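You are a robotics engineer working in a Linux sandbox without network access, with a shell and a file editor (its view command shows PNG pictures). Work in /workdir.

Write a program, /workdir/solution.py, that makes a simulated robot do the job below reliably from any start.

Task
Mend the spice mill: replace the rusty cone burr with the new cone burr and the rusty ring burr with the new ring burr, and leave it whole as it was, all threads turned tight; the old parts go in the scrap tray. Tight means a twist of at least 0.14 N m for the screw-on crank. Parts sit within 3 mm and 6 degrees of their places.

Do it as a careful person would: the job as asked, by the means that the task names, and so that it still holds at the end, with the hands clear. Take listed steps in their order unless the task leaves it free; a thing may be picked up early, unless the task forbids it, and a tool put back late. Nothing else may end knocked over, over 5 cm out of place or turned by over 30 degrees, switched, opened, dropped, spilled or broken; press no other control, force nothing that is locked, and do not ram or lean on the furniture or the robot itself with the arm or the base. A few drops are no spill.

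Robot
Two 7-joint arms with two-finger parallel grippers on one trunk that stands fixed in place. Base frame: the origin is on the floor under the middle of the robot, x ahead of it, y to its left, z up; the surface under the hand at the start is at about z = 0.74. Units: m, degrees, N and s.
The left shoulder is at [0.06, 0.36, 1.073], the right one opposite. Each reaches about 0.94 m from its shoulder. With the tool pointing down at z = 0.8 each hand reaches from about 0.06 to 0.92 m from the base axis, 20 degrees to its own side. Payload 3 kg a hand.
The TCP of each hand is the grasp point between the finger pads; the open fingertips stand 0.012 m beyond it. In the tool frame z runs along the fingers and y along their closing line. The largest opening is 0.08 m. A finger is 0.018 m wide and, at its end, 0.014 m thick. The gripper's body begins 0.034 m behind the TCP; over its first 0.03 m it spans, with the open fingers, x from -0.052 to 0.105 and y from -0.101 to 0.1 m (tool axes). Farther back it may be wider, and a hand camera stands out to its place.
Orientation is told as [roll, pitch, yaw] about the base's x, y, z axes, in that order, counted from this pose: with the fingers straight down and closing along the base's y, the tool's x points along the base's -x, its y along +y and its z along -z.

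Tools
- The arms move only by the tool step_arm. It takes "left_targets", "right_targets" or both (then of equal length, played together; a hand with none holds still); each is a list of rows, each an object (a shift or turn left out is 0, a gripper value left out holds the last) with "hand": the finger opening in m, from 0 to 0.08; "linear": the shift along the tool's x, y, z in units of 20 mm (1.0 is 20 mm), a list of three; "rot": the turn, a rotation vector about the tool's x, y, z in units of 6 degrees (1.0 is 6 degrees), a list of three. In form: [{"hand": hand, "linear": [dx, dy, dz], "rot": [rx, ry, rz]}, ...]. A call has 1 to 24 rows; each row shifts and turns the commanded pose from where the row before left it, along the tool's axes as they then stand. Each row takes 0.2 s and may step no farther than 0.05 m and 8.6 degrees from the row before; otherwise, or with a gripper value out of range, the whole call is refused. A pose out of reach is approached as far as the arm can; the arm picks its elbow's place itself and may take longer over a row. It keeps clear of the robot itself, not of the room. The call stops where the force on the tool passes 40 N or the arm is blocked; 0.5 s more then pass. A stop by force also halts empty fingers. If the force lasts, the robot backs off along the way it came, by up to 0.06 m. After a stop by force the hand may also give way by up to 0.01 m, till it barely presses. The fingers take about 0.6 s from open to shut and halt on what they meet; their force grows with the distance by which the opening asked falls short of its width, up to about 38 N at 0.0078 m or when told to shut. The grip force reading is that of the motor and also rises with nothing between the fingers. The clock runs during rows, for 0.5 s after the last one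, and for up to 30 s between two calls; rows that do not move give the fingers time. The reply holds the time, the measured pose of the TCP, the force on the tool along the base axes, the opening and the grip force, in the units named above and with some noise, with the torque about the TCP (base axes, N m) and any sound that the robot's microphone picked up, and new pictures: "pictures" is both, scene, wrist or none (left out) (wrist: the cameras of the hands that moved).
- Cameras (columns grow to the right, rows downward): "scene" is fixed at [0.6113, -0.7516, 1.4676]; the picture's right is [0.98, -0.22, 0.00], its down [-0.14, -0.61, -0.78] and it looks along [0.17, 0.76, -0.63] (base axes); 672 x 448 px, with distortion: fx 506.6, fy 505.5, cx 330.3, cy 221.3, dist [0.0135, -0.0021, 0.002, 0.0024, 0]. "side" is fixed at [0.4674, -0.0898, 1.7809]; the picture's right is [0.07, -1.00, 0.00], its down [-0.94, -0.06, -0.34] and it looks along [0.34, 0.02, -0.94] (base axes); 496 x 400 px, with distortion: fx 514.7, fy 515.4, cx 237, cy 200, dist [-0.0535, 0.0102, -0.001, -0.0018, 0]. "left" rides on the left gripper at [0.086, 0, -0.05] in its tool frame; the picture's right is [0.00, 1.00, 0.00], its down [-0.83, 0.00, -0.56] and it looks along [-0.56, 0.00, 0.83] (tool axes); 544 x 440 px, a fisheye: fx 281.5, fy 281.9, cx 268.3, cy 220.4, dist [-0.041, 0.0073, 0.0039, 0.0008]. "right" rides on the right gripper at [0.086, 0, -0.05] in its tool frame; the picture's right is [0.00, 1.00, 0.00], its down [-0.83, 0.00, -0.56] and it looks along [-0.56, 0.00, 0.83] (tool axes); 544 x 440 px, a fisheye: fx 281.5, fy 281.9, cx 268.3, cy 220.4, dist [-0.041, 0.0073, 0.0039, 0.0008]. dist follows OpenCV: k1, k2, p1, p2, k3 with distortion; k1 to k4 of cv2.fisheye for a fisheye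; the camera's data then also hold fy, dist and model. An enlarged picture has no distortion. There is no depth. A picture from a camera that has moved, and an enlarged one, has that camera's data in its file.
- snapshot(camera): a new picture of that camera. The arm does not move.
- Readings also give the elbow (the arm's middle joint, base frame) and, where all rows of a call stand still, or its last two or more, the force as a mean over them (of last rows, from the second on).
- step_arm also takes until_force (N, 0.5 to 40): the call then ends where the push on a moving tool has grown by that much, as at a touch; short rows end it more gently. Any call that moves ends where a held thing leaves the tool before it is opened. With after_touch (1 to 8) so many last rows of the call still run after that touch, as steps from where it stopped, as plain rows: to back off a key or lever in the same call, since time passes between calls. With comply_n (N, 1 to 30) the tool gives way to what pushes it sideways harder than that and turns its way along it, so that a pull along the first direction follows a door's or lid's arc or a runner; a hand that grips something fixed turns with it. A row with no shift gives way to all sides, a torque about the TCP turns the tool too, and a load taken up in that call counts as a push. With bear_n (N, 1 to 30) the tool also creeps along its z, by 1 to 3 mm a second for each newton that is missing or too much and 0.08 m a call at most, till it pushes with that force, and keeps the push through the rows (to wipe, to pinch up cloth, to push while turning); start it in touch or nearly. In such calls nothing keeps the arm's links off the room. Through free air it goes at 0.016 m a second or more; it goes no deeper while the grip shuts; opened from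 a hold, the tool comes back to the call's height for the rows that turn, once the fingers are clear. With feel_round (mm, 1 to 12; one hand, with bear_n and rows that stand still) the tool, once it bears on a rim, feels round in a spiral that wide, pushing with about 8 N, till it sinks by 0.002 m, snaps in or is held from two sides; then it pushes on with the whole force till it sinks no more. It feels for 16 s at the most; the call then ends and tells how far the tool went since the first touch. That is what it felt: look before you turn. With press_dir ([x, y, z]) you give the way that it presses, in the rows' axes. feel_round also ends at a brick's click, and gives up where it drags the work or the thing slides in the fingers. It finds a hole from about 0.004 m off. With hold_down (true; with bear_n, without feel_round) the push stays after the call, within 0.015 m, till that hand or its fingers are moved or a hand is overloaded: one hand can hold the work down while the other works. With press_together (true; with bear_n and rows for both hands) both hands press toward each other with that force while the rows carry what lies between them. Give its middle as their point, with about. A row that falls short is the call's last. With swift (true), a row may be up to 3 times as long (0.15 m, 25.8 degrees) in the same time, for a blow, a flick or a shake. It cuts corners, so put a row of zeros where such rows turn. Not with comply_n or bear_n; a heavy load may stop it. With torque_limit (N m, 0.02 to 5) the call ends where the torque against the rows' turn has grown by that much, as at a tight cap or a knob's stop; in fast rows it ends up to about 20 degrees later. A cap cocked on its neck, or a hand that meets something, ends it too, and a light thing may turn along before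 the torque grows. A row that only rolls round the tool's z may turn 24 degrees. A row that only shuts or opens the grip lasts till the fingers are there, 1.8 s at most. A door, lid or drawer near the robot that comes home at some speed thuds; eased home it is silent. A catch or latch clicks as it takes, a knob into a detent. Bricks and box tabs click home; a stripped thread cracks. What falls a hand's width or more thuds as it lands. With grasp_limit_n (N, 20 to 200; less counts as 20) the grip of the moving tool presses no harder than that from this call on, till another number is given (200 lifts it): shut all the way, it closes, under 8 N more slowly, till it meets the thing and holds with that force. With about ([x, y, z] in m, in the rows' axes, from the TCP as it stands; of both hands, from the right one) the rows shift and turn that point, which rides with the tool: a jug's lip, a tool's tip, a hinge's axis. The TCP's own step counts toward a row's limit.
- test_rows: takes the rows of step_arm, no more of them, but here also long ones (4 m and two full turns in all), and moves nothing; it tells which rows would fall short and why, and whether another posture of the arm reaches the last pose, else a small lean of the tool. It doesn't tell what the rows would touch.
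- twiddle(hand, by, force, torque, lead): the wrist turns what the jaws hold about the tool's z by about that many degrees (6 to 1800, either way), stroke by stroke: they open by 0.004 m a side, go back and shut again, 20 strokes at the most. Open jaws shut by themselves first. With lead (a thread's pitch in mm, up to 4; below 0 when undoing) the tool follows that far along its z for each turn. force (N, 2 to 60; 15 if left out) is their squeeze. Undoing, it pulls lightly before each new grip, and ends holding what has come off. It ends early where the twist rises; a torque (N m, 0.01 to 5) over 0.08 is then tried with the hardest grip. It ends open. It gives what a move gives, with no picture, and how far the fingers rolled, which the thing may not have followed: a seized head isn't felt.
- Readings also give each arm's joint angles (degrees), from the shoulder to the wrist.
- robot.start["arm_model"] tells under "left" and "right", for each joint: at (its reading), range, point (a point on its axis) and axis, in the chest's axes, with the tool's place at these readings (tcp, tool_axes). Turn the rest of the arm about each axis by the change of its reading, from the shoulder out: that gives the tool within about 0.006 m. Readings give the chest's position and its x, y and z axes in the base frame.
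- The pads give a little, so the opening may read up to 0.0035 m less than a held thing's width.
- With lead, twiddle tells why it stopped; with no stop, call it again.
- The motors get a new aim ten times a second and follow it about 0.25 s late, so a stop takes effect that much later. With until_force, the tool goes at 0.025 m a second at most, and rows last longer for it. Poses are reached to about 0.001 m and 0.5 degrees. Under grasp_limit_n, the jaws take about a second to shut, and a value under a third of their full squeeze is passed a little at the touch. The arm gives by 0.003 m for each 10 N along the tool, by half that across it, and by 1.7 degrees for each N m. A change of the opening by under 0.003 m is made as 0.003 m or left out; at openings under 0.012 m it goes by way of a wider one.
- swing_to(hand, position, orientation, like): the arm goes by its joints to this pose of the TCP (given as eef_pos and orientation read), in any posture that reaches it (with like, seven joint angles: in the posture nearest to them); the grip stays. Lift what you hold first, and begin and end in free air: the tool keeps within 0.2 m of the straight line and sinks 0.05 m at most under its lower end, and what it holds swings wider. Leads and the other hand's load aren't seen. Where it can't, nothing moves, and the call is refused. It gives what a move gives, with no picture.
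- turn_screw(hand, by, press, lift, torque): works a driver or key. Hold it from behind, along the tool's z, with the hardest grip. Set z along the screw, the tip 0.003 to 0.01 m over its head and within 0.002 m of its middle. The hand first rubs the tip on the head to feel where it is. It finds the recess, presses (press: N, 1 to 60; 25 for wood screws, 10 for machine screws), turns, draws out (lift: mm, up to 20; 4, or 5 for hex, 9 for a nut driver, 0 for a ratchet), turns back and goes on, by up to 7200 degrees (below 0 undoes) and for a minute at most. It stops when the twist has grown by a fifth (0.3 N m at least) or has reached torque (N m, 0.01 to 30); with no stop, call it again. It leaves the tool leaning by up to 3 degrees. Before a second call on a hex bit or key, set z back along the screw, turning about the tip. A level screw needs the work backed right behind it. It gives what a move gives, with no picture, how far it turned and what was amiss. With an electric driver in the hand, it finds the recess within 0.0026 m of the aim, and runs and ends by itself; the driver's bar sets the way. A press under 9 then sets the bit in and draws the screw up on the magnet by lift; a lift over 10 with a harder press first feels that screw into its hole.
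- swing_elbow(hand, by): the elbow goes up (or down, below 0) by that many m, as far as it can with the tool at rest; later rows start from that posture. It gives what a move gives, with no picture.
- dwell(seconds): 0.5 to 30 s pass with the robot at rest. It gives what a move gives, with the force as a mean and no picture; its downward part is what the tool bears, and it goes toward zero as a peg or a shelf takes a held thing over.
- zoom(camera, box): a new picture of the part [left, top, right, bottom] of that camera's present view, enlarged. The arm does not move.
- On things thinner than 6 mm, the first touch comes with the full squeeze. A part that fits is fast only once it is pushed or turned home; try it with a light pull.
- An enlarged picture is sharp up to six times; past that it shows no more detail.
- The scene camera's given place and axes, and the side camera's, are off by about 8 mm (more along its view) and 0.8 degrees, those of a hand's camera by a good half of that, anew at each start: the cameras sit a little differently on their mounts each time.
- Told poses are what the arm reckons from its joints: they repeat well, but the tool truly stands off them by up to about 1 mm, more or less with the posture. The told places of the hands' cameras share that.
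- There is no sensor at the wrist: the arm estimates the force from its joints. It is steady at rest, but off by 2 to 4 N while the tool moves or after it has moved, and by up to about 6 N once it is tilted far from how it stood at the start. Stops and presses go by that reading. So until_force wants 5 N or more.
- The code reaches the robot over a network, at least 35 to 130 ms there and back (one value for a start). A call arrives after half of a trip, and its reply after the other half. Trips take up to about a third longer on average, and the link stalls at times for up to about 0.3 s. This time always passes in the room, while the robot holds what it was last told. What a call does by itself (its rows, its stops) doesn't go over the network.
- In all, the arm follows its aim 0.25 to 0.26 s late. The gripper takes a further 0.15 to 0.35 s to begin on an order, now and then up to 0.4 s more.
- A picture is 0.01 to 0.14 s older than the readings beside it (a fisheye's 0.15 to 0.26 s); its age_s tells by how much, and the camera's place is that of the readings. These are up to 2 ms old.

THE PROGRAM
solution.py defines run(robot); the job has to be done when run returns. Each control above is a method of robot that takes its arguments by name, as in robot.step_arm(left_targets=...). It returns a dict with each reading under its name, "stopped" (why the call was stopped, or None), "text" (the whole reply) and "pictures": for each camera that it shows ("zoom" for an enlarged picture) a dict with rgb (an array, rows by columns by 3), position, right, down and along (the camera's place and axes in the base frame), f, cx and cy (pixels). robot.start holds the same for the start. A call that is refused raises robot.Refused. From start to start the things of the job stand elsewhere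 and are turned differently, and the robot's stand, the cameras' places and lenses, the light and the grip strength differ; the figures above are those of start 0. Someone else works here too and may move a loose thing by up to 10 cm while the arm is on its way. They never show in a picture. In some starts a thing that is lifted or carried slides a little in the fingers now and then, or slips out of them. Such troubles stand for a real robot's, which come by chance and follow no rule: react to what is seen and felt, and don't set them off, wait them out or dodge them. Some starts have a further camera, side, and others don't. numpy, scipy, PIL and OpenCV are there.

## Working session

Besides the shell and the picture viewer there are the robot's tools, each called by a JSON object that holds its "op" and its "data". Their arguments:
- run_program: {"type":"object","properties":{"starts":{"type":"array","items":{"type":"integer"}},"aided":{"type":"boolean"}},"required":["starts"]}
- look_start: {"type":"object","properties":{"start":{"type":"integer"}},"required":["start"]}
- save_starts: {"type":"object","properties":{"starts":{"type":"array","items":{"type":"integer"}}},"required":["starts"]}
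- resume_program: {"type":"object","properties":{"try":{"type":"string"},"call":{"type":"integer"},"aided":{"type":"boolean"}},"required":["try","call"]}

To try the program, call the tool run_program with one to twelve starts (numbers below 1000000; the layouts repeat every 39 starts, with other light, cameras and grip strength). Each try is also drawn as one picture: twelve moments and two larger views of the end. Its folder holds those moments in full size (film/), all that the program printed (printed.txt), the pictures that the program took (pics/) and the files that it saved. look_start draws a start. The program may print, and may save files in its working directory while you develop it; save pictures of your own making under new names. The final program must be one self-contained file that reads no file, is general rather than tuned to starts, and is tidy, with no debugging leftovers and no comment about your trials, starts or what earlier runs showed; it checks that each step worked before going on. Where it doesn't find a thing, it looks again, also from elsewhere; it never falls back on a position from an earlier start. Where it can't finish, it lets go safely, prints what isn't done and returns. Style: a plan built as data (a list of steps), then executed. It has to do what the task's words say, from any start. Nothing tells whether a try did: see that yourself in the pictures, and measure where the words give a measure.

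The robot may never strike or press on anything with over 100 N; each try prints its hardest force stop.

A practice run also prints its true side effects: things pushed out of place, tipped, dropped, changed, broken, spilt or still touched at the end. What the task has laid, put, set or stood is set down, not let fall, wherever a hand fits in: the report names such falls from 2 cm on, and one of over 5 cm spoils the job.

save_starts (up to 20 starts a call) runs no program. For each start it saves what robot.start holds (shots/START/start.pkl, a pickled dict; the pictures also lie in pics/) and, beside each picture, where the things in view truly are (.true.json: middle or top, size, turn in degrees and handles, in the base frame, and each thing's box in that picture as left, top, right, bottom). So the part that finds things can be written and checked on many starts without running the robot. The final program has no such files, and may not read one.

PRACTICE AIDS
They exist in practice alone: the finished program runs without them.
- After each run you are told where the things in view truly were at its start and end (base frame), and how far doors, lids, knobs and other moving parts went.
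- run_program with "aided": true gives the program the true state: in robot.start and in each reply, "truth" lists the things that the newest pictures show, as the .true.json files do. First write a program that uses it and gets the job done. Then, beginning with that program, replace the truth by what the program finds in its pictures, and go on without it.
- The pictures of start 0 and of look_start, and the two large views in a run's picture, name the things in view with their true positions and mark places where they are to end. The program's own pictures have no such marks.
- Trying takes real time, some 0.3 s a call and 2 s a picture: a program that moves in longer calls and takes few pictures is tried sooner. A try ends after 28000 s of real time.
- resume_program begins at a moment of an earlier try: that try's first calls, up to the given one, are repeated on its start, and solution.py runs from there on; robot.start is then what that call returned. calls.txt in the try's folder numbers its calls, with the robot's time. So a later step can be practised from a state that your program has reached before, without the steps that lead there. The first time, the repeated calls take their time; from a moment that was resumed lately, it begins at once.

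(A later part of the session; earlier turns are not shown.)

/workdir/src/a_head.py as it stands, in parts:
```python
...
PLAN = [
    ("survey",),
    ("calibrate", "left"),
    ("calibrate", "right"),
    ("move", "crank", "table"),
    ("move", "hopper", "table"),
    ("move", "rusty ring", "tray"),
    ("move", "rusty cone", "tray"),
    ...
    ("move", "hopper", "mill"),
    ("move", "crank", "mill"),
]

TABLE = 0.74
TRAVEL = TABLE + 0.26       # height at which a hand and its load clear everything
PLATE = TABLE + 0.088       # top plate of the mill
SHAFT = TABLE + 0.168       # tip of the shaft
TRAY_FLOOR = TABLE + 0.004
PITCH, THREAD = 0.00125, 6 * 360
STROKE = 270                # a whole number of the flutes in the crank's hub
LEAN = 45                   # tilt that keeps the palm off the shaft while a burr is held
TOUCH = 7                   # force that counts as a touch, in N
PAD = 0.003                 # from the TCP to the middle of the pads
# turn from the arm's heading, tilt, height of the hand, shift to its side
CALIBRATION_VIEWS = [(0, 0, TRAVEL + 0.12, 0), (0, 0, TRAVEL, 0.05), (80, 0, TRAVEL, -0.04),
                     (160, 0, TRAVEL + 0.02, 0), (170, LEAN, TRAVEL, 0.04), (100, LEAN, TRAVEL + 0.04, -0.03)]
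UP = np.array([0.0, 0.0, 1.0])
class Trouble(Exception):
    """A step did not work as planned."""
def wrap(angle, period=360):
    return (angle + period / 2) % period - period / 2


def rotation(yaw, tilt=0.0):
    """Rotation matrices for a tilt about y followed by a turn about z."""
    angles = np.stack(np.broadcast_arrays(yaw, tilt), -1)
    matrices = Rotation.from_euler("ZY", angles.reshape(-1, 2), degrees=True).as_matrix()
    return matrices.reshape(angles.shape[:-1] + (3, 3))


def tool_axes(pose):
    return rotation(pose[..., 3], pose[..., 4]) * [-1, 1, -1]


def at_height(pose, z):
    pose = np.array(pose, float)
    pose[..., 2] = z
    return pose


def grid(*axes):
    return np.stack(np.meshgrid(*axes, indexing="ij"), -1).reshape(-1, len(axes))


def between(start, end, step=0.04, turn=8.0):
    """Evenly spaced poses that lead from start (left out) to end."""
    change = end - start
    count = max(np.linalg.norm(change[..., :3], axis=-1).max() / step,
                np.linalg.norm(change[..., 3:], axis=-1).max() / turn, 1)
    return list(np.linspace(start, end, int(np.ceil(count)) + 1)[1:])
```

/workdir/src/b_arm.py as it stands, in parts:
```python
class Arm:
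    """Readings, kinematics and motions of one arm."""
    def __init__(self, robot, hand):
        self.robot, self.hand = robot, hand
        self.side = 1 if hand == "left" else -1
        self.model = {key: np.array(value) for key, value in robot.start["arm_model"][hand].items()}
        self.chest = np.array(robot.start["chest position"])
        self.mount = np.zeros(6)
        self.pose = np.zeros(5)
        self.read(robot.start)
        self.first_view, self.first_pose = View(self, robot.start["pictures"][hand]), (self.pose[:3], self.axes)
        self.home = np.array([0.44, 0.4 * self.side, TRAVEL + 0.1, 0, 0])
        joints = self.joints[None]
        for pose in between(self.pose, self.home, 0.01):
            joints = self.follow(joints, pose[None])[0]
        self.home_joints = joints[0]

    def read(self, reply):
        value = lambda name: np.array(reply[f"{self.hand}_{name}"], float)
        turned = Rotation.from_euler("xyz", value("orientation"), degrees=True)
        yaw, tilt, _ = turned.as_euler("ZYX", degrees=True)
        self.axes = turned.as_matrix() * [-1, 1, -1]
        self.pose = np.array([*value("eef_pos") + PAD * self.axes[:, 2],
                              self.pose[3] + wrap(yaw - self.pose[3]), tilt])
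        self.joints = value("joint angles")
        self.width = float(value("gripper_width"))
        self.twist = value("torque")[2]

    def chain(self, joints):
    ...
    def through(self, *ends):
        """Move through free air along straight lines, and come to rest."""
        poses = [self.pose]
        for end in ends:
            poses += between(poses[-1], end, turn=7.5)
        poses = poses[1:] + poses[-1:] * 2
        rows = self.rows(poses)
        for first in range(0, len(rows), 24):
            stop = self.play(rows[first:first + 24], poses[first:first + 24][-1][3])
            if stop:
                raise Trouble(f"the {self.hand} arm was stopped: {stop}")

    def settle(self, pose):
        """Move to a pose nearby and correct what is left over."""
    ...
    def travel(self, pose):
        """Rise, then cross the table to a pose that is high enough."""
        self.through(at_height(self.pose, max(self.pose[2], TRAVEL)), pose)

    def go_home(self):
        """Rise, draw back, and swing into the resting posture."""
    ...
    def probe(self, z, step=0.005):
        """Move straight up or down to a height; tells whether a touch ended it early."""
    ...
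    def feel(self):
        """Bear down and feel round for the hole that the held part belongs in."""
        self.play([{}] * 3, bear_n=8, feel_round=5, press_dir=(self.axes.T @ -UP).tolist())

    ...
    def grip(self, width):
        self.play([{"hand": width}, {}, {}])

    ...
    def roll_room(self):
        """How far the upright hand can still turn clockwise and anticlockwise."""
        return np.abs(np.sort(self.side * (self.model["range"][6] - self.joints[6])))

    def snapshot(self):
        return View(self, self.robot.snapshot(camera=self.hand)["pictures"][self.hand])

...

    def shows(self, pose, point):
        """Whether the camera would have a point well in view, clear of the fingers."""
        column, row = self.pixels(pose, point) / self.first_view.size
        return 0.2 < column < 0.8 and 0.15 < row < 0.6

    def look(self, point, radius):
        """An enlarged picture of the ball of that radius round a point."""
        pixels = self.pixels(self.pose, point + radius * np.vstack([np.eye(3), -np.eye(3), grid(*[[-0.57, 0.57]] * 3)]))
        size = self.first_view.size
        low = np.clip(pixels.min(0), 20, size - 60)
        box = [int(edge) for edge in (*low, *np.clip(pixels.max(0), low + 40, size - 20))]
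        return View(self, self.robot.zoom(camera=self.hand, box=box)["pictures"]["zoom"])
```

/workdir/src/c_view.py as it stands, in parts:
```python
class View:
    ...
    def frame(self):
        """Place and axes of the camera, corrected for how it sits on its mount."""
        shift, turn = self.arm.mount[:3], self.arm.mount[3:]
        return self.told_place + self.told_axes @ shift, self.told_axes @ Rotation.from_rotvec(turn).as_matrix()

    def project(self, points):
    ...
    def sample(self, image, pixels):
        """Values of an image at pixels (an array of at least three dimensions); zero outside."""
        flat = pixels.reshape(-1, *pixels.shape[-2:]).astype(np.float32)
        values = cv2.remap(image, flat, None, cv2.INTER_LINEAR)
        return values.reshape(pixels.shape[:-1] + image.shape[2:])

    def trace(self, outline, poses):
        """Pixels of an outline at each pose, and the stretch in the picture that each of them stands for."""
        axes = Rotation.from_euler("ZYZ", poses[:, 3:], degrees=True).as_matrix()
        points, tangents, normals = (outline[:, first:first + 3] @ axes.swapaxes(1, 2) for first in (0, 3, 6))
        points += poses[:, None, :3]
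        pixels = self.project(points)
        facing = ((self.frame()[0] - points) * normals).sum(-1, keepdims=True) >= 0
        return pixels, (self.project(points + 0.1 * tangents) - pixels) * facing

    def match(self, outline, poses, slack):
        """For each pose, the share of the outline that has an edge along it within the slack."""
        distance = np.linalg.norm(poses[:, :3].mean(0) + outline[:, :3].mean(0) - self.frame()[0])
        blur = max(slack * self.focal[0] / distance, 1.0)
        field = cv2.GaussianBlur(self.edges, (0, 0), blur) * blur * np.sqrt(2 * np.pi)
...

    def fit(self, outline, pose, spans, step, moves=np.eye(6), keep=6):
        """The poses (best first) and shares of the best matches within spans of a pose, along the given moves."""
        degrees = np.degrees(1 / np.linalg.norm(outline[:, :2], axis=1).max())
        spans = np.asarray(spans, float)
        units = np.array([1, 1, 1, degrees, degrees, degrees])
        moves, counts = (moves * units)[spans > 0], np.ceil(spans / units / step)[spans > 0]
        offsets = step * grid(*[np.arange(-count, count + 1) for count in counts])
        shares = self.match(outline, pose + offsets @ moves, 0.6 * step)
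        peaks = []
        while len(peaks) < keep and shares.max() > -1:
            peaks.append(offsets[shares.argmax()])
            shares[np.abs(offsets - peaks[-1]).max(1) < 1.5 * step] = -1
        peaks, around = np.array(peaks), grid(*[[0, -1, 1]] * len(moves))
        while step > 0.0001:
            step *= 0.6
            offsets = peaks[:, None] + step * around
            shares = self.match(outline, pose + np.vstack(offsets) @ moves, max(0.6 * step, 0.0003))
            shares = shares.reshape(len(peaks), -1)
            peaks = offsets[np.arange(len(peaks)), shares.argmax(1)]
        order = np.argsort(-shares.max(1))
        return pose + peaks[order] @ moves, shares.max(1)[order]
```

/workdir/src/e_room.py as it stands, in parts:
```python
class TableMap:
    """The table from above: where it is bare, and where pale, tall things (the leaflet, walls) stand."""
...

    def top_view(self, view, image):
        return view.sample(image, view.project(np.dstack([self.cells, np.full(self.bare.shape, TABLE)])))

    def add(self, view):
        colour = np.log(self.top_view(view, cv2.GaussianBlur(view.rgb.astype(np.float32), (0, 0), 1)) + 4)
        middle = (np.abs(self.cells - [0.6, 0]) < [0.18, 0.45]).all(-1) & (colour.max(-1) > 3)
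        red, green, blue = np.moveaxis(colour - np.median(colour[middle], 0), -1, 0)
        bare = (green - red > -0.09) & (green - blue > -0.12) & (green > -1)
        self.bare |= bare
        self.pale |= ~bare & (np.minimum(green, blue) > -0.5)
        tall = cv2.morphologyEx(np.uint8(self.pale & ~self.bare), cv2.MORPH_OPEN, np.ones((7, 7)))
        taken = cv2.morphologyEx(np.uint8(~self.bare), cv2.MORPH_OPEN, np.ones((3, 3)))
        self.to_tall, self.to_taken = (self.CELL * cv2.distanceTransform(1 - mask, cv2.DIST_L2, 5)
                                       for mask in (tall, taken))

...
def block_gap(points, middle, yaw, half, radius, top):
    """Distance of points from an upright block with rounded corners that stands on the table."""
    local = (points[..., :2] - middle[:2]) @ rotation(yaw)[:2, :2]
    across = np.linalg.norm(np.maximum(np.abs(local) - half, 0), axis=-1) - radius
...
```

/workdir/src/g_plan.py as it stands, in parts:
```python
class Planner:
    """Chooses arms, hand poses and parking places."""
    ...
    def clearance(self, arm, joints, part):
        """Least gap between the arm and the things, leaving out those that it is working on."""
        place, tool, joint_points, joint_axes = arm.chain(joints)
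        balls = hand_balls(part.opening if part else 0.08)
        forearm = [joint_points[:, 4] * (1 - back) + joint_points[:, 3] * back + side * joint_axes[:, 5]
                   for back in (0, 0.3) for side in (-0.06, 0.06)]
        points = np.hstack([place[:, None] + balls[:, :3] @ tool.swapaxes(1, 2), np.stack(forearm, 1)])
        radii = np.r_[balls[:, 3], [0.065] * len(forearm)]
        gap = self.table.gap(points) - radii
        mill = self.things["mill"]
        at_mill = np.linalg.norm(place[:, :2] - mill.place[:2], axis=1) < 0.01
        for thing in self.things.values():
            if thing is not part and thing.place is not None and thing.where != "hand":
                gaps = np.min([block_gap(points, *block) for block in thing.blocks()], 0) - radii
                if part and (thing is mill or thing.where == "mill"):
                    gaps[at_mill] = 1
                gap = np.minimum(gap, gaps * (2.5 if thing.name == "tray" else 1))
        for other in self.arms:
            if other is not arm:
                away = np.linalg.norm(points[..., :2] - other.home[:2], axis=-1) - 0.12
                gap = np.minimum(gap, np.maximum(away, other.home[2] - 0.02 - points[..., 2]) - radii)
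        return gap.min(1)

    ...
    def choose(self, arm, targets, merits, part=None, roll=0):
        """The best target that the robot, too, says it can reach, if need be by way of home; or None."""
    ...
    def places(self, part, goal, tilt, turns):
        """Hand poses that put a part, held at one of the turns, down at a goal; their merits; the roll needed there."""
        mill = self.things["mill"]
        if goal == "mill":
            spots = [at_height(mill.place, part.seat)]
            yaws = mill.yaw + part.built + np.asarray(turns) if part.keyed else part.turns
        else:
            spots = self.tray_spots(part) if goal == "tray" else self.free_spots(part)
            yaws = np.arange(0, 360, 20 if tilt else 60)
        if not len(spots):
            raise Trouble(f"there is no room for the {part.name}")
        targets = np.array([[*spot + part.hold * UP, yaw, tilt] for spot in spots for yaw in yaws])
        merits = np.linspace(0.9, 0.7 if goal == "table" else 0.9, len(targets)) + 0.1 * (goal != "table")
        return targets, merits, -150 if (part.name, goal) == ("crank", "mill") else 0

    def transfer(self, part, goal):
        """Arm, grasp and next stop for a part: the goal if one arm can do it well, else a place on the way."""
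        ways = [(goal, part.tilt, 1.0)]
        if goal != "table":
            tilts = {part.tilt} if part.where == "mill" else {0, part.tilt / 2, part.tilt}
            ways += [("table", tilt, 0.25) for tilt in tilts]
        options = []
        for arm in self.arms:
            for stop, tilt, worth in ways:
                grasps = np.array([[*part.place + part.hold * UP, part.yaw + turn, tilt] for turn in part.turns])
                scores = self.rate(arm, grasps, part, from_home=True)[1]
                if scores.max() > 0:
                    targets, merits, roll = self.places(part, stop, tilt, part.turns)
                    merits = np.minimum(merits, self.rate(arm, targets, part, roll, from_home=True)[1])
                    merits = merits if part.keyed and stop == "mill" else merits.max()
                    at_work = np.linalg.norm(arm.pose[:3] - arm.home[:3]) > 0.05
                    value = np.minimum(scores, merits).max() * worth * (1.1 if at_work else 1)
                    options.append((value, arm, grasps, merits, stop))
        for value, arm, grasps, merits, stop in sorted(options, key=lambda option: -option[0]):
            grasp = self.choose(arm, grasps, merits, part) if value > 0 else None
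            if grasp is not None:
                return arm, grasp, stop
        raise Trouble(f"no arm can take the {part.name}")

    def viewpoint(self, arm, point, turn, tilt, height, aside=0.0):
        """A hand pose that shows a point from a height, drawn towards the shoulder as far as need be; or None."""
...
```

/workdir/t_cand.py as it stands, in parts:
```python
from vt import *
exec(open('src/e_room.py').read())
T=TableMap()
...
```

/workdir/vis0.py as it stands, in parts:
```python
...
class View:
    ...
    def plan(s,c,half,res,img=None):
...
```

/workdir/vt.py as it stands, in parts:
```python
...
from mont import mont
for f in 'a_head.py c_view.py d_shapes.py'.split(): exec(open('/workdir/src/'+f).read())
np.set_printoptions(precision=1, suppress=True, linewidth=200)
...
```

```bash
cd /workdir/src; python3 - <<'E'
s=open('a_head.py').read()
s=s.replace('''    ("survey",),
    ("calibrate", "left"),
    ("calibrate", "right"),
''','''    ("survey",),
    ("find", "mill"),
    ("calibrate", "left"),
    ("calibrate", "right"),
    ("find", "tray", "new ring", "new cone"),
''').replace('''    ("move", "crank", "mill"),
''','''    ("move", "crank", "mill"),
    ("withdraw",),
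''')
s=s.replace('''PITCH, THREAD = 0.00125, 6 * 360
''','''PITCH, TURNS = 0.00125, 6    # of the crank's thread
TIGHT = 0.2                 # twist that the crank has to resist, in N m
''')
s=s.replace('''# turn from the arm's heading''','''SEEN = 0.3                  # share of an outline that has to show where a thing is expected
FOUND = 0.42                # the same, where it is searched for
LOOKOUTS = [("right", [0.45, -0.32, TABLE + 0.42, 0, -8]), ("left", [0.45, 0.22, TABLE + 0.42, 0, -8]),
            ("right", [0.62, -0.2, TABLE + 0.36, 30, 25]), ("left", [0.62, 0.1, TABLE + 0.36, -30, 25]),
            ("right", [0.55, -0.3, TABLE + 0.3, 90, 0]), ("left", [0.55, 0.2, TABLE + 0.3, -90, 0])]
# turn from the arm's heading''')
open('a_head.py','w').write(s)

s=open('c_view.py').read()
s=s.replace('''        points += poses[:, None, :3]
        pixels = self.project(points)
        facing = ((self.frame()[0] - points) * normals).sum(-1, keepdims=True) >= 0
        return pixels, (self.project(points + 0.1 * tangents) - pixels) * facing
''','''        points += poses[:, None, :3]
        rays = self.frame()[0] - points
        flanks = outline[:, 9] != 0
        aside = np.cross(tangents[:, flanks], rays[:, flanks])
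        points[:, flanks] += outline[flanks, 9:] * aside / (np.linalg.norm(aside, axis=-1, keepdims=True) + 1e-12)
        pixels = self.project(points)
        facing = (rays * normals).sum(-1, keepdims=True) >= 0
        return pixels, (self.project(points + 0.1 * tangents) - pixels) * facing
''')
a=s.index('    def fit(')
s=s[:a]+'''    def fit(self, outline, pose, spans, step, moves=np.eye(6), doubt=0.0):
        """The pose [x, y, z, yaw, lean, spin] near a given one that matches best, and its share.

        It is sought within spans along the moves; a metre's departure costs doubt of the share."""
        degrees = np.degrees(1 / np.linalg.norm(outline[:, :3], axis=1).max())
        spans, units = np.asarray(spans, float), np.array([1, 1, 1, degrees, degrees, degrees])
        moves, counts = (moves * units[:, None])[spans > 0], np.round(spans / units / step)[spans > 0]

        def rate(offsets):
            shares = self.match(outline, pose + offsets @ moves, max(0.6 * step, 0.0003))
            return shares - doubt * np.linalg.norm(offsets, axis=1)

        offsets = step * grid(*[np.arange(-count, count + 1) for count in counts])
        shares, peaks = rate(offsets), []
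        while len(peaks) < 6 and shares.max() > -1:
            peaks.append(offsets[shares.argmax()])
            shares[np.abs(offsets - peaks[-1]).max(1) < 1.5 * step] = -1
        while step > 0.0001:
            step *= 0.6
            offsets = np.array(peaks)[:, None] + step * grid(*[[0, -1, 1]] * len(moves))
            shares = rate(np.vstack(offsets)).reshape(len(peaks), -1)
            peaks = offsets[np.arange(len(peaks)), shares.argmax(1)]
        return pose + peaks[shares.max(1).argmax()] @ moves, shares.max()

    def redness(self, points):
        """How much redder than green the picture is at three quarters of the points, at least."""
        red, green, _ = self.sample(self.colour, self.project(points)[None])[0].T
        return np.percentile(red - green, 25)
'''
open('c_view.py','w').write(s)
E
cat > d_shapes.py <<'E'


def line(start, end, normal=(0, 0, 0), girth=0.0):
    """Outline points [place, tangent, normal, girth].

    A point is seen from where its normal faces; its girth sets it aside, across the line of sight."""
    start, end = np.array(start, float), np.array(end, float)
    count = int(np.clip(np.linalg.norm(end - start) / 0.004, 2, 14))
    places = start + np.outer((np.arange(count) + 0.5) / count, end - start)
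    return np.hstack([places, np.tile([*(end - start) / count, *normal, girth], (count, 1))])


def circle(radius, z, outward=0.0, upward=1.0, x=0.0):
    count = int(np.clip(radius * 1400, 12, 40))
    radial = rotation(np.arange(count) * 360 / count)[..., 0]
    tangents = np.cross(UP, radial) * 2 * np.pi * radius / count
    return np.hstack([radial * radius + [x, 0, z], tangents, radial * outward + UP * upward, np.zeros((count, 1))])


def flanks(radius, low, high, x=0.0):
    return np.vstack([line([x, 0, low], [x, 0, high], girth=side * radius) for side in (-1, 1)])


def rectangle(x, y, z, outward=0.0, upward=1.0):
    corners = np.array([[x, y, z], [-x, y, z], [-x, -y, z], [x, -y, z], [x, y, z]])
    normals = np.array([[0, 1, 0], [-1, 0, 0], [0, -1, 0], [1, 0, 0]]) * outward + UP * upward
    return np.vstack([line(*side) for side in zip(corners, corners[1:], normals)])


def raised(outline, z):
    return outline + np.eye(10)[2] * z


RIM = np.vstack([circle(0.0499, 0.0544), circle(0.0473, 0.0545)])
COLLAR = np.vstack([circle(0.025, 0.094), circle(0.029, 0.0935), circle(0.004, 0.1672)])
E
cat > d_things.py <<'E'


class Thing:
    """Something on the table; place is the middle of its foot, and lean the tilt of its axis along its yaw."""

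    def __init__(self, name, where, rounds, details=(), undersides=(), rests=(), **measures):
        self.name, self.where, self.seen = name, where, where == "mill"
        self.place, self.yaw, self.lean, self.spin = None, 0.0, 0.0, 0.0
        self.rounds, self.outline = np.vstack(rounds), np.vstack([*rounds, *details])
        self.fallen_outline = np.vstack([self.outline, *undersides])
        self.rests = [(0, 0, 0), *rests]
        self.__dict__.update(measures)

    def pose(self):
        return np.array([*self.place, self.yaw, self.lean, self.spin])

    def point(self, height):
        """The point of its axis that far from its foot."""
        return self.place + rotation(self.yaw, self.lean) @ UP * height

    def blocks(self):
        """Blocks (middle, yaw, half sizes, corner radius, top) that cover it."""
        if self.name == "mill":
            return [(self.place, self.yaw, 0.066, 0.008, TABLE + 0.05), (self.place, self.yaw, 0.06, 0.003, PLATE),
                    (self.place, 0, 0, 0.005, SHAFT)]
        if self.name == "tray":
            walls = (((0.078, 0), (0, 0.058)), ((0, 0.058), (0.078, 0)))
            return [(self.place + side * rotation(self.yaw) @ [*middle, 0], self.yaw, half, 0.002, TABLE + 0.018)
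                    for middle, half in walls for side in (-1, 1)]
        return [(self.place, 0, 0, self.radius, self.place[2] + self.height)]


def make_things():
    """period: turn after which it looks the same (0 if round); rests: foot height, lean and spin when fallen over;
    seat: height of the foot on the mill; entry: how far above that the part meets the mill;
    hold: height of the pads above the foot; turns: yaws of the hand, from the part's, that grip it."""
    burr = dict(seat=PLATE, period=0, tilt=LEAN, turns=np.arange(0, 360, 10))
    ring = dict(burr, radius=0.023, height=0.024, entry=0.02, hold=0.022, width=0.0455, opening=0.07,
                rounds=[circle(0.0188, 0.0238), circle(0.0218, 0.024), circle(0.023, 0.0228, 0.7),
                        circle(0.0158, 0, -1, 0.3), circle(0.023, 0.001, 1, 0)],
                undersides=[circle(0.0158, 0, 0, -1), circle(0.0225, 0, 0, -1), flanks(0.023, 0, 0.024)],
                rests=[(0.024, -180, 0), (0.023, -90, 0)], core=circle(0.021, 0.02))
    cone = dict(burr, radius=0.0145, height=0.042, entry=0.08, hold=0.037, width=0.0164, opening=0.045,
                rounds=[circle(0.0086, 0.042, 0.2), circle(0.0046, 0.042), circle(0.0146, 0.0002, 1, 0.2)],
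                undersides=[circle(0.0146, 0, 0, -1), circle(0.0046, 0, 0, -1), flanks(0.0135, 0, 0.008),
                            flanks(0.011, 0.008, 0.018), flanks(0.0086, 0.022, 0.042)],
                rests=[(0.0145, -98, 0)], core=circle(0.0066, 0.038))
    things = [
        Thing("mill", "table", [rectangle(0.062, 0.062, 0.0855), rectangle(0.068, 0.068, 0.004, 1, -0.15)],
              radius=0.075, height=0.15, period=90),
        Thing("tray", "table", [rectangle(0.08, 0.06, 0.025)], radius=0.09, height=0.025, period=180),
        Thing("crank", "mill", [circle(0.0134, 0.022), circle(0.0038, 0.022), circle(0.014, 0.0005, 1, 0)],
              details=[circle(0.0105, 0.034, x=0.0635),
                       *(line([0.015, y, 0.0025], [0.052, y, 0.0025]) for y in (-0.0067, 0.0067))],
              undersides=[flanks(0.0137, 0, 0.022), flanks(0.0112, 0.018, 0.034, x=0.0635)],
              rests=[(0.014, -90, -90), (0.014, -90, 90)],
              radius=0.078, height=0.038, period=360, seat=PLATE + 0.068, entry=0.012, hold=0.018,
              width=0.0272, opening=0.044, tilt=0, turns=np.array([75, 105, 255, 285])),
        Thing("hopper", "mill", [RIM, circle(0.011, 0.062), circle(0.0046, 0.062)],
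              details=[line([0.012 * x, y, 0.0565], [0.046 * x, y, 0.0565]) for x in (-1, 1) for y in (-0.006, 0.006)],
              radius=0.051, height=0.062, period=180, seat=PLATE + 0.006, entry=0.03, hold=0.055,
              width=0.0217, opening=0.038, tilt=0, turns=np.array([0, 180])),
        Thing("rusty ring", "mill", **ring),
        Thing("rusty cone", "mill", **cone),
        Thing("new ring", "table", **ring),
        Thing("new cone", "table", **cone),
    ]
    return {thing.name: thing for thing in things}
E
python3 - <<'E'
s=open('e_room.py').read()
a=s.index('    def top_view'); b=s.index('        tall = cv2')
s=s[:a]+'''    def top_view(self, view, image, height=0.0):
        return view.sample(image, view.project(np.dstack([self.cells, np.full(self.bare.shape, TABLE + height)])))

    def colours(self, view, height=0.0):
        """Logarithms of red, green and blue against those of the table, and where the bare table shows."""
        colour = self.top_view(view, view.colour, height)
        middle = (np.abs(self.cells - [0.6, 0]) < [0.2, 0.6]).all(-1) & (colour.max(-1) > 3)
        red, green, blue = np.moveaxis(colour - np.median(colour[middle], 0), -1, 0)
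        return red, green, blue, (green - red > -0.09) & (green - blue > -0.12) & (green > -1)

    def suspects(self, view, thing, others):
        """The places where a picture most suggests a thing, away from the others."""
        size, height = np.hypot(thing.radius, thing.height / 2), thing.height / 2
        red, green, _, bare = self.colours(view, height)
        spread = lambda image, by: cv2.GaussianBlur(np.float32(image), (0, 0), by / self.CELL)
        if thing.name in ("mill", "tray"):
            sign = (red - green > 0.9) & (red > -0.6) if thing.name == "tray" else ~bare & (green < -0.7) & (red < -0.2)
            shown = self.top_view(view, view.colour, height).max(-1) > 0.5
            score = spread(sign & shown & (np.abs(self.cells - [0.6, 0]) < [0.35, 0.6]).all(-1), size / 2)
        else:
            sharp = self.top_view(view, cv2.blur(np.linalg.norm(view.edges, axis=-1) ** 8, (3, 3)), height)
            reach = np.arange(-30, 31) * self.CELL
            border = np.float32(np.abs(np.hypot(reach, reach[:, None]) - 1.2 * size - 0.008) < 0.008)
            score = spread(sharp, size / 2) * cv2.filter2D(np.float32(bare), -1, border / border.sum()) ** 4
        for other in others:
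            score[np.linalg.norm(self.cells - other.place[:2], axis=-1) < other.radius] = 0
        places = []
        for _ in range(5):
            places.append(np.array([*self.cells.reshape(-1, 2)[score.argmax()], TABLE]))
            score[np.linalg.norm(self.cells - places[-1][:2], axis=-1) < 1.5 * size] = 0
        return places

    def add(self, view):
        _, green, blue, bare = self.colours(view)
        self.bare |= bare
        self.pale |= ~bare & (np.minimum(green, blue) > -0.5)
'''+s[b:]
open('e_room.py','w').write(s)
E
cat > f_eyes.py <<'E'


class Eyes:
    """Finds things by fitting their outlines to enlarged pictures."""

    def __init__(self, things, table):
        self.things, self.table, self.mill = things, table, things["mill"]

    def mounted(self):
        return [part for part in self.things.values() if part.where == "mill"]

    def outline(self, thing, lean):
        """What shows of a thing; for the mill, with the parts that are on it."""
        if thing is not self.mill:
            return thing.fallen_outline if lean else thing.outline
        hopper = self.things["hopper"]
        parts, collar = ([hopper], []) if hopper.where == "mill" else (self.mounted(), [COLLAR])
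        return np.vstack([thing.outline, *collar, *(raised(part.rounds, part.seat - TABLE) for part in parts)])

    def fit(self, view, thing, pose, reach, turn):
        """The best pose of a thing within reach and turn of a given one, and its share."""
        step = np.clip(thing.radius / 14, 0.002, 0.005 if thing.name in ("mill", "tray") else 0.003)
        depth = 0 if view.arm.mount.any() else step
        pose, share = view.fit(self.outline(thing, pose[4]), pose, [reach, reach, depth, turn, 0, 0], step)
        if not thing.period:
            core = pose[:3] + thing.core[:, :3] @ rotation(*pose[3:5]).T
            log("red", thing.name, view.redness(core), share)
            share *= (view.redness(core) > 0.35) == thing.name.startswith("rusty")
        return pose, share

    def note(self, thing, pose):
        thing.place, thing.seen = pose[:3], True
        thing.yaw, thing.lean, thing.spin = pose[3:]
        if thing is self.mill:
            thing.place = at_height(thing.place, TABLE)
            for part in self.mounted():
                part.place = at_height(thing.place, part.seat if part.place is None else part.place[2])

    def sight(self, arm, thing):
        """Measure a thing where it is expected; gives how far off it is."""
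        before = thing.place
        size = np.hypot(thing.radius, thing.height / 2)
        view = arm.look(thing.point(0.6 * thing.height), size + 0.015)
        reach = 0.1 if thing.name in ("mill", "tray") else 0.015
        pose, share = self.fit(view, thing, thing.pose(), reach, 20 if thing.lean else thing.period / 2)
        log("sight", thing.name, share, (pose - thing.pose()) * [1e3, 1e3, 1e3, 1, 1, 1], *truth(thing, pose))
        if share < SEEN:
            (self.mill if thing.where == "mill" else thing).seen = thing.seen = False
            raise Trouble(f"the {thing.name} is not where it was")
        self.note(thing, pose)
        return np.linalg.norm(thing.place - before)

    def find(self, arm, thing):
        """Search what the camera shows for a thing; a part that was lost may lie in any way, and on other things."""
        others = [other for other in self.things.values() if other is not thing and other.seen and other.where == "table"]
        spots = [(place, 0.04, "table") for place in self.table.suspects(arm.snapshot(), thing, others)]
        lost = thing.place is not None and hasattr(thing, "seat")
        if lost:
            spots += [(at_height(self.mill.place, thing.seat), 0.003, "mill"),
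                      (at_height(self.mill.place, PLATE), 0.055, "table"),
                      (at_height(self.things["tray"].place, TRAY_FLOOR), 0.065, "tray")]
            spots.sort(key=lambda spot: max(np.linalg.norm((spot[0] - thing.place)[:2]), 0.02) - 0.1 * spot[0][2])
        for place, reach, where in spots:
            if not arm.shows(arm.pose, place, 0.12):
                continue
            view = arm.look(place + thing.height / 2 * UP, np.hypot(thing.radius, thing.height / 2) + reach)
            fits = [(None, 0)]
            for rise, lean, spin in thing.rests if lost and where != "mill" else thing.rests[:1]:
                if max(share for _, share in fits) < 0.6:
                    pose = np.array([*place + rise * UP, thing.yaw, lean, spin])
                    fits.append(self.fit(view, thing, pose, reach, 180 if lean % 180 else thing.period / 2))
            pose, share = max(fits, key=lambda fit: fit[1])
            log("find", thing.name, where, place, [round(float(s), 2) for _, s in fits[1:]], pose, *truth(thing, pose))
            if share > FOUND:
                thing.where = where
                self.note(thing, pose)
                return True
        return False

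    def in_hand(self, arm, part):
        """Measure how a part sits in the hand."""
        heading = rotation(arm.pose[3])
        moves = np.eye(6)
        moves[:3, :3] = heading.T
        moves[4, :3] = -np.radians(part.hold) * heading[:, 0]
        pose = np.array([*arm.pose[:3] + arm.axes @ part.offset, arm.pose[3], 0, 0])
        view = arm.look(pose[:3] + 0.7 * part.hold * UP, part.rounds[:, 0].max() + 0.018)
        before = pose
        pose, share = view.fit(part.rounds, pose, [0.008, 0.001, 0.01, 0, 16, 0], 0.002, moves, doubt=12)
        log("inhand", part.name, share, (pose[:3] - arm.pose[:3] + part.hold * UP) @ heading * 1e3, pose[4], "w", arm.width, *truth(part, pose))
        if share < SEEN or abs(pose[4]) > 8:
            return False
        part.offset = arm.axes.T @ (pose[:3] - arm.pose[:3])
        return True

    def calibrate(self, arm, sightings):
        """Find how the camera sits on its mount from where its pictures show the hopper's rim."""
        def misses(unknown):
            arm.mount = unknown[:6]
            rim = at_height(unknown[6:], self.things["hopper"].seat + 0.0545)
            seen = [(rim - view.frame()[0]) @ view.frame()[1] - local for view, local in sightings]
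            return np.r_[np.concatenate(seen) / 0.0006, unknown[:3] / 0.008, np.degrees(unknown[3:6]) / 0.5]

        best = least_squares(misses, np.r_[np.zeros(6), self.mill.place], x_scale=1e-3)
        self.note(self.mill, np.r_[best.x[6:], self.mill.yaw, 0, 0])
        log("calibrate", arm.hand, len(sightings), best.x[:3] * 1e3, np.abs(misses(best.x)[:-6]).max() * 0.6)
        if np.abs(misses(best.x)[:-6]).max() > 3:
            raise Trouble(f"the pictures of the {arm.hand} camera do not agree")
E
```

```text
(no output)
```

```bash
cd /workdir/src; python3 - <<'E'
s=open('f_eyes.py').read()
s=s.replace('''    def calibrate(self, arm, sightings):''','''    def rim(self, arm):
        """A picture of the hopper's rim and the rim's middle in the camera's axes; or None."""
        hopper = self.things["hopper"]
        view = arm.look(hopper.point(0.0545), 0.075)
        pose, share = view.fit(RIM, hopper.pose(), [0.027, 0.027, 0.021, 0, 0, 0], 0.003)
        place, axes = view.frame()
        log("rim", share, (pose - hopper.pose())[:3] * 1e3)
        return (view, (pose[:3] + 0.0545 * UP - place) @ axes) if share > FOUND else None

    def calibrate(self, arm, sightings):''')
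s=s.replace('''rim = at_height(unknown[6:], self.things["hopper"].seat + 0.0545)''','''rim = np.r_[unknown[6:], self.things["hopper"].seat + 0.0545]''')
s=s.replace("np.r_[np.zeros(6), self.mill.place], x_scale","np.r_[np.zeros(6), self.mill.place[:2]], x_scale").replace("np.r_[best.x[6:], self.mill.yaw, 0, 0]","np.r_[best.x[6:], TABLE, self.mill.yaw, 0, 0]")
s=s.replace('''        if np.abs(misses(best.x)[:-6]).max() > 3:
            raise Trouble(f"the pictures of the {arm.hand} camera do not agree")
''','''        return np.abs(misses(best.x)[:-6]).max() < 3
''').replace('''from where its pictures show the hopper's rim."""''','''from its pictures of the rim; tells whether they agree."""''')
open('f_eyes.py','w').write(s)

s=open('b_arm.py').read()
s=s.replace('''        self.pose = np.zeros(5)
''','''        self.pose, self.load = np.zeros(5), None
''')
s=s.replace('''            poses += between(poses[-1], end, turn=7.5)''','''            poses += between(poses[-1], end, *((0.025, 6) if self.load else (0.04, 7.5)))''')
s=s.replace('''        self.twist = value("torque")[2]
''','')
s=s.replace('''    def shows(self, pose, point):
        """Whether the camera would have a point well in view, clear of the fingers."""
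        column, row = self.pixels(pose, point) / self.first_view.size
        return 0.2 < column < 0.8 and 0.15 < row < 0.6
''','''    def shows(self, pose, point, margin=0.2):
        """Whether the camera would have a point in view, that share of the picture from its sides and the palm."""
        column, row = self.pixels(pose, point) / self.first_view.size
        return margin < column < 1 - margin and 0.7 * margin < row < 0.8 - margin
''')
open('b_arm.py','w').write(s)

s=open('g_plan.py').read()
s=s.replace('''        mill = self.things["mill"]
        at_mill = np.linalg.norm(place[:, :2] - mill.place[:2], axis=1) < 0.01
        for thing in self.things.values():
            if thing is not part and thing.place is not None and thing.where != "hand":
                gaps = np.min([block_gap(points, *block) for block in thing.blocks()], 0) - radii
                if part and (thing is mill or thing.where == "mill"):
                    gaps[at_mill] = 1
''','''        for thing in self.things.values():
            if thing is not part and thing.place is not None and thing.where != "hand":
                gaps = np.min([block_gap(points, *block) for block in thing.blocks()], 0) - radii
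                if part and "mill" in (thing.name, thing.where):
                    gaps[np.linalg.norm(place[:, :2] - thing.place[:2], axis=1) < 0.01] = 1
''')
s=s.replace("if part.keyed else part.turns","if part.period else part.turns").replace("merits if part.keyed and stop","merits if part.period and stop")
a=s.index('    def transfer'); b=s.index('                scores = self.rate(arm, grasps')
s=s[:a]+'''    def grasps(self, part, tilt):
        """Hand poses that grip a part; one that lies is taken so that tilting the hand raises its top."""
        point = part.point(part.hold)
        if part.lean:
            point[2] = max(point[2], part.place[2] - 0.0095 if part.lean == -180 else part.place[2])
        return np.array([[*point, part.yaw + turn, tilt] for turn in ([0] if part.lean % 180 else part.turns)])

    def transfer(self, part, goal):
        """Arm, grasp and next stop for a part: the goal if one arm can do it well, else a place on the way."""
        if part.lean:
            ways = [("table", tilt, worth) for tilt, worth in ((-22, 1.0), (-10, 0.3), (5, 0.1))]
        else:
            tilts = {part.tilt} if part.where == "mill" else {0, part.tilt / 2, part.tilt}
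            ways = [(goal, part.tilt, 1.0)] + [("table", tilt, 0.25) for tilt in tilts if goal != "table"]
        options = []
        for arm in self.arms:
            for stop, tilt, worth in ways:
                grasps = self.grasps(part, tilt)
'''+s[b:]
s=s.replace("self.places(part, stop, tilt, part.turns)","self.places(part, stop, min(tilt - part.lean, STEEPEST), part.turns)")
s=s.replace('''                return arm, grasp, stop
        raise Trouble(f"no arm can take the {part.name}")
''','''                return arm, grasp, stop
        return None
''')
open('g_plan.py','w').write(s)
s=open('a_head.py').read()
s=s.replace('''TOUCH = 7 ''','''STEEPEST = 50               # tilt that still keeps the palm off the table
TOUCH = 7 ''')
open('a_head.py','w').write(s)
E
cat > h_job.py <<'E'


class Job:
    """The steps of the plan."""

    def __init__(self, robot):
        self.arms = [Arm(robot, "right"), Arm(robot, "left")]
        self.things = make_things()
        self.mill = self.things["mill"]
        self.table = TableMap()
        self.eyes = Eyes(self.things, self.table)
        self.planner = Planner(robot, self.arms, self.things, self.table)

    def survey(self):
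        for arm, (_, pose) in zip(self.arms, LOOKOUTS):
            arm.through(np.array(pose, float))
        for arm in self.arms:
            self.table.add(arm.snapshot())

    def find(self, *names):
        for name in names:
            if not any(self.eyes.find(arm, self.things[name]) for arm in self.lookouts(self.things[name])):
                raise Trouble(f"the {name} is not to be found")

    def lookouts(self, thing):
        """Bring a camera to one place after another, those nearest to where a thing last was first."""
        places = LOOKOUTS
        if thing.place is not None:
            yield min(self.arms, key=lambda arm: np.linalg.norm((arm.pose[:3] - thing.place)[:2]))
            places = sorted(LOOKOUTS, key=lambda place: np.linalg.norm(place[1][:2] - thing.place[:2]))
        for hand, pose in places:
            arm, pose = self.arms[hand == "left"], np.array(pose, float)
            if np.abs(arm.pose - pose)[:3].max() > 0.01:
                pose = self.planner.choose(arm, pose[None], 1.0)
                if pose is None:
                    continue
                arm.travel(pose)
            yield arm

    def calibrate(self, hand):
        """Calibrate a hand camera on the hopper's rim, then note how the parts are turned on the mill."""
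        arm, hopper = self.arms[hand == "left"], self.things["hopper"]
        for _ in range(3):
            sightings = []
            for view in CALIBRATION_VIEWS:
                pose = self.planner.viewpoint(arm, hopper.point(0.0545), *view)
                if pose is not None:
                    arm.travel(pose)
                    sightings += filter(None, [self.eyes.rim(arm)])
            if len(sightings) > 1 and self.eyes.calibrate(arm, sightings):
                self.eyes.sight(arm, self.mill)
                for part in hopper, self.things["crank"]:
                    self.eyes.sight(arm, part)
                    part.built = part.yaw - self.mill.yaw
                return
            self.find("mill")
        raise Trouble(f"the {hand} camera cannot be calibrated")

    def move(self, name, goal):
        """Bring a part to its goal, by way of the table if need be, and start afresh after each mishap."""
        part = self.things[name]
        part.settled = False
        for _ in range(14):
            self.find(*[thing.name for thing in self.things.values() if not thing.seen])
            if part.where != "hand":
                way = self.planner.transfer(part, goal)
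                if way is None and part.where == goal == "tray":
                    return
                if way is None:
                    raise Trouble(f"no arm can take the {name}")
                arm, grasp, stop = way
                log("transfer", name, arm.hand, grasp, stop)
            try:
                if part.where != "hand":
                    self.pick(arm, part, grasp)
                self.put(arm, part, stop)
            except Trouble as trouble:
                print(f"Trying again: {trouble}.")
                log("TROUBLE", trouble)
                self.recover(arm, part)
                stop = "table"
            if part.where == goal and part.settled:
                return
        raise Trouble(f"the {name} did not get to the {goal}")

    def withdraw(self):
        """Set down whatever is still held, and take the hands away."""
        for arm in self.arms:
            if arm.load:
                self.put(arm, arm.load, "table")
            arm.go_home()

    def recover(self, arm, part):
        """After a mishap: rise with the part if it is still held, else with open fingers."""
        arm.rest()
        if not (arm.load and abs(arm.width - part.width) < 0.003):
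            if arm.load:
                part.where, part.place, part.lean = "table", at_height(arm.pose[:3], TABLE), 0
                arm.load, part.seen = None, False
            arm.grip(part.opening)
        arm.through(at_height(arm.pose, max(arm.pose[2], TRAVEL)))

    def check_grip(self, arm, part):
        if abs(arm.width - part.width) > 0.003:
            raise Trouble(f"the {part.name} is not in the {arm.hand} hand")

    def pick(self, arm, part, grasp):
        """Look, go down, grip and lift."""
        turn = grasp[3] - part.yaw
        arm.travel(at_height(grasp, TRAVEL))
        arm.grip(part.opening)
        for thing, above in (self.mill if part.where == "mill" else part, 0.045), (part, 0.025):
            if self.eyes.sight(arm, thing) > 0.012:
                raise Trouble(f"the {thing.name} has been moved")
            grasp[:3] = self.planner.grasps(part, grasp[4])[0, :3]
            grasp[3] += wrap(part.yaw + turn - grasp[3], part.period or 360)
            arm.settle(grasp + [0, 0, above, 0, 0])
        if arm.probe(grasp[2]):
            raise Trouble(f"the hand met something above the {part.name}")
        arm.settle(grasp)
        arm.grip(0)
        self.check_grip(arm, part)
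        part.turn, part.upright = turn, grasp[4] - part.lean
        part.offset = tool_axes(grasp).T @ (part.place - grasp[:3])
        if (part.name, part.where) == ("crank", "mill"):
            self.unscrew(arm, part)
        if part.where == "mill" and arm.probe(part.seat + part.hold + part.entry + 0.006):
            raise Trouble(f"the {part.name} does not come off")
        part.where, arm.load = "hand", part
        arm.through(at_height(arm.pose, TRAVEL))
        self.check_grip(arm, part)

    def put(self, arm, part, goal):
        """Carry the part to its goal, set it down, let go and look at it."""
        tilt = min(part.upright, STEEPEST)
        targets, merits, roll = self.planner.places(part, goal, tilt, [part.turn])
        target = self.planner.choose(arm, targets, merits, part, roll)
        log("put", part.name, goal, target)
        if target is None:
            raise Trouble(f"the {arm.hand} arm cannot put the {part.name} down")
        spot = target[:3] - part.hold * UP
        arm.travel(at_height(target, TRAVEL))
        self.check_grip(arm, part)
        if goal != "table":
            before = self.things[goal].place
            if self.eyes.sight(arm, self.things[goal]) > 0.012:
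                raise Trouble(f"the {goal} has been moved")
            spot += self.things[goal].place - before
        self.lower(arm, part, goal, spot, target)
        part.where, arm.load = goal, None
        part.place, part.yaw, part.lean, part.spin = spot, arm.pose[3] - part.turn, 0, 0
        if (part.name, goal) == ("crank", "mill"):
            self.screw(arm, part)
        arm.grip(part.opening)
        arm.through(at_height(arm.pose, arm.pose[2] + 0.045))
        off = self.eyes.sight(arm, part)
        askew = wrap(part.yaw - self.mill.yaw - part.built, 180) if part.name == "hopper" else 0
        part.settled = goal != "mill" or (off < 0.004 and abs(askew) < 4)
        log("settled", part.settled, off * 1e3, askew)
        arm.through(at_height(arm.pose, TRAVEL))

    def lower(self, arm, part, goal, spot, target):
        """Bring the foot of the held part down on a spot, by sight and then by touch."""
        lean = np.radians(part.upright - target[4])
        foot = spot + UP * (min(part.radius, 0.023) * np.sin(lean) + part.height * max(-np.cos(lean), 0))
        for above in (0.02, 0.006):
            measured = not lean and self.eyes.in_hand(arm, part)
            if goal == "mill" and not measured:
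                raise Trouble(f"the {part.name} sits askew in the hand")
            target[:3] = foot - tool_axes(target) @ part.offset
            arm.settle(at_height(target, min(target[2] + above + (part.entry if goal == "mill" else 0.01), TRAVEL)))
            self.check_grip(arm, part)
        rest = target[2] + (PITCH * TURNS if (part.name, goal) == ("crank", "mill") else 0)
        touched = arm.probe(rest - (0.005 if goal == "mill" else 0.012), 0.003)
        log("touch", touched, (arm.pose[2] - rest) * 1000)
        if goal == "mill" and arm.pose[2] > rest + 0.002:
            arm.feel()
            log("feel", (arm.pose[2] - rest) * 1000, (arm.pose - target)[:2] * 1000)
        self.check_grip(arm, part)
        if abs(arm.pose[2] - rest) > (0.003 if goal == "mill" else 0.012):
            raise Trouble(f"the {part.name} does not go down on the {goal}")

    def stroke(self, arm, crank, way, **options):
        """Turn the crank up (way 1) or down (-1) its thread as far as the wrist goes; gives the reason for a stop."""
        before = arm.pose[3]
        angle = min((arm.roll_room()[way > 0] - 15) // 30 * 30, STROKE)
        stop = arm.roll(way * angle, **options) if angle > 0 else None
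        crank.wound -= (arm.pose[3] - before) / 360
        crank.place[2] = crank.seat + PITCH * np.clip(TURNS - crank.wound, 0, TURNS)
        log("stroke", crank.wound, arm.pose, stop and stop[:60])
        return stop

    def regrip(self, arm, crank, way):
        """Let go of the hub, turn back and grip it again."""
        angle = -way * min((arm.roll_room()[way < 0] - 15) // 30 * 30, STROKE)
        pose = np.array([*crank.point(crank.hold), arm.pose[3] + angle, 0])
        arm.grip(crank.opening)
        arm.roll(angle)
        arm.settle(pose)
        arm.grip(0)
        self.check_grip(arm, crank)

    def comes_off(self, arm):
        """Try the crank with a light pull; it stays in the hand, raised if it is free."""
        pose = arm.pose
        held = arm.probe(pose[2] + 0.006, 0.002)
        log("pull", held, (arm.pose[2] - pose[2]) * 1000)
        if held:
            arm.through(pose)
        return not held

    def unscrew(self, arm, crank):
        while crank.wound > -TURNS:
            self.stroke(arm, crank, 1, lead=PITCH)
            if crank.wound < 1 and self.comes_off(arm):
                return
            self.regrip(arm, crank, 1)
        raise Trouble("the crank does not come off")

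    def screw(self, arm, crank):
        """Start the thread under a light push, check that it holds, and turn on until the crank is tight."""
        crank.wound, caught = 0, False
        self.stroke(arm, crank, -1, bear_n=4)
        while crank.wound < TURNS + 3:
            self.regrip(arm, crank, -1)
            pace = 24 if crank.wound < TURNS - 1.9 else 10
            if self.stroke(arm, crank, -1, lead=PITCH, per_row=pace, torque_limit=TIGHT + 0.05):
                if arm.roll(-5, per_row=0.5, torque_limit=TIGHT):
                    if crank.wound > TURNS - 1.1:
                        return
                    raise Trouble("the crank jams on its thread")
            if crank.wound > 1.2 and not caught:
                caught = not self.comes_off(arm)
                if not caught:
                    crank.where, arm.load = "hand", crank
                    raise Trouble("the thread did not catch")
        raise Trouble("the crank does not get tight")


def run(robot):
    job = Job(robot)
    for index, (action, *arguments) in enumerate(PLAN):
        try:
            getattr(job, action)(*arguments)
        except (Trouble, robot.Refused) as trouble:
            print(f"Stopped: {trouble}. Not done: {PLAN[index:]}")
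            try:
                job.withdraw()
            except (Trouble, robot.Refused) as further:
                print(f"The hands could not be taken away: {further}.")
            return
    print("The mill is mended.")
E
sed -i 's/width=0.0272, opening=0.044, tilt=0, turns=np.array(\[75, 105, 255, 285\]))/width=0.0272, opening=0.044, tilt=0, turns=np.array([75, 105, 255, 285]), wound=TURNS)/' d_things.py
cat > dev.py <<'E'


np.set_printoptions(precision=3, suppress=True, linewidth=200)
NAMES = {"mill": "spice mill", "tray": "scrap", "crank": "screw-on crank", "hopper": "hopper", "rusty ring": "rusty ring burr",
         "rusty cone": "rusty cone burr", "new ring": "new ring burr", "new cone": "new cone burr"}
class D: t = 0; calls = 0; fresh = {}
def log(*a):
    with open('log.txt', 'a') as f: print(f"[{D.t:.0f} #{D.calls}]", *[round(float(x), 2) if isinstance(x, (float, np.floating)) else x for x in a], file=f)
class Spy:
    def __init__(s, robot):
        s.robot = robot; s.start = robot.start; s.Refused = robot.Refused; s.note(robot.start)
    def note(s, r):
        D.t = r.get('time', D.t)
        if r.get('truth'): D.fresh = {t['name']: t for t in r['truth']}
        return r
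    def __getattr__(s, name):
        def call(**k):
            r = s.note(getattr(s.robot, name)(**k)); D.calls += name != 'test_rows'
            if r.get('stopped') and 'as much as was asked' not in r['stopped'] and 'torque grew' not in r['stopped']: log('STOP', name, r['stopped'][:90])
            if 'heard' in r.get('text', ''): log('HEARD', r['text'][r['text'].find('heard'):].split('\n')[0])
            return r
        return call
def truth(thing, pose):
    t = D.fresh.get(NAMES[thing.name])
    if t is None: return ()
    if thing.name == 'tray': return 'err', (pose[:2] - t['top'][:2]) * 1e3
    c = np.array(t['centre']); yaw = t['yaw']
    if thing.name == 'mill': c = c - rotation(yaw) @ [0, -0.003, 0]
    if thing.name == 'crank': c = c - rotation(yaw + 90) @ [0.0305, 0, 0]
    if t['tilt'] > 12: return 'truth', t['centre'], t['tilt'], yaw
    return 'err', (pose[:3] - [*c[:2], t['foot_top_z'][0]]) * 1e3, 'tilt', t['tilt']
_run = run
def run(robot):
    _run(Spy(robot))
E
cd ..; cat build.sh; echo './build.sh a_head.py b_arm.py c_view.py d_shapes.py d_things.py e_room.py f_eyes.py g_plan.py h_job.py dev.py "$@"' > mk; chmod +x mk; ./mk; python3 -c "import solution"
```

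```text
#!/bin/bash
cd /workdir/src; cat "$@" > ../solution.py; python3 -m py_compile ../solution.py && wc -l ../solution.py
1094 ../solution.py
```

```bash
cd /workdir/src; python3 - <<'E'
def sub(f,*pairs):
    s=open(f).read()
    for a,b in pairs:
        assert a in s,(f,a); s=s.replace(a,b)
    open(f,'w').write(s)
sub('b_arm.py',("return np.abs(np.sort(self.side * (self.model[\"range\"][6] - self.joints[6])))","return np.abs(np.sort(self.side * (self.model[\"range\"][6] - self.joints[6]))).tolist()"))
sub('a_head.py',("TRAY_FLOOR =","HUB = TABLE + 0.156         # top of the hopper's hub, where the tight crank sits\nTRAY_FLOOR ="))
sub('d_things.py',("seat=PLATE + 0.068, entry=0.012","seat=HUB, entry=0.005"))
sub('h_job.py',("crank.place[2] = crank.seat + PITCH","crank.seat = crank.place[2] = HUB + PITCH"),
 ('''rest = target[2] + (PITCH * TURNS if (part.name, goal) == ("crank", "mill") else 0)''','rest = target[2]'),
 ('''            if crank.wound < 1 and self.comes_off(arm):
                return''','''            if crank.wound < 1 and self.comes_off(arm):
                crank.wound, crank.seat = 0, HUB + PITCH * TURNS
                return'''),
 ("crank.wound, caught = 0, False","caught = False"),
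 ('''                    crank.where, arm.load = "hand", crank
''','''                    crank.wound, crank.seat = 0, HUB + PITCH * TURNS
                    crank.where, arm.load = "hand", crank
'''))
E
cat > ../ed.py <<'E'
def sub(f,*pairs):
    f='/workdir/src/'+f; s=open(f).read()
    for a,b in pairs:
        assert s.count(a)>=1,(f,a); s=s.replace(a,b)
    open(f,'w').write(s)
E
cd ..; ./mk
```

```text
1097 ../solution.py
```

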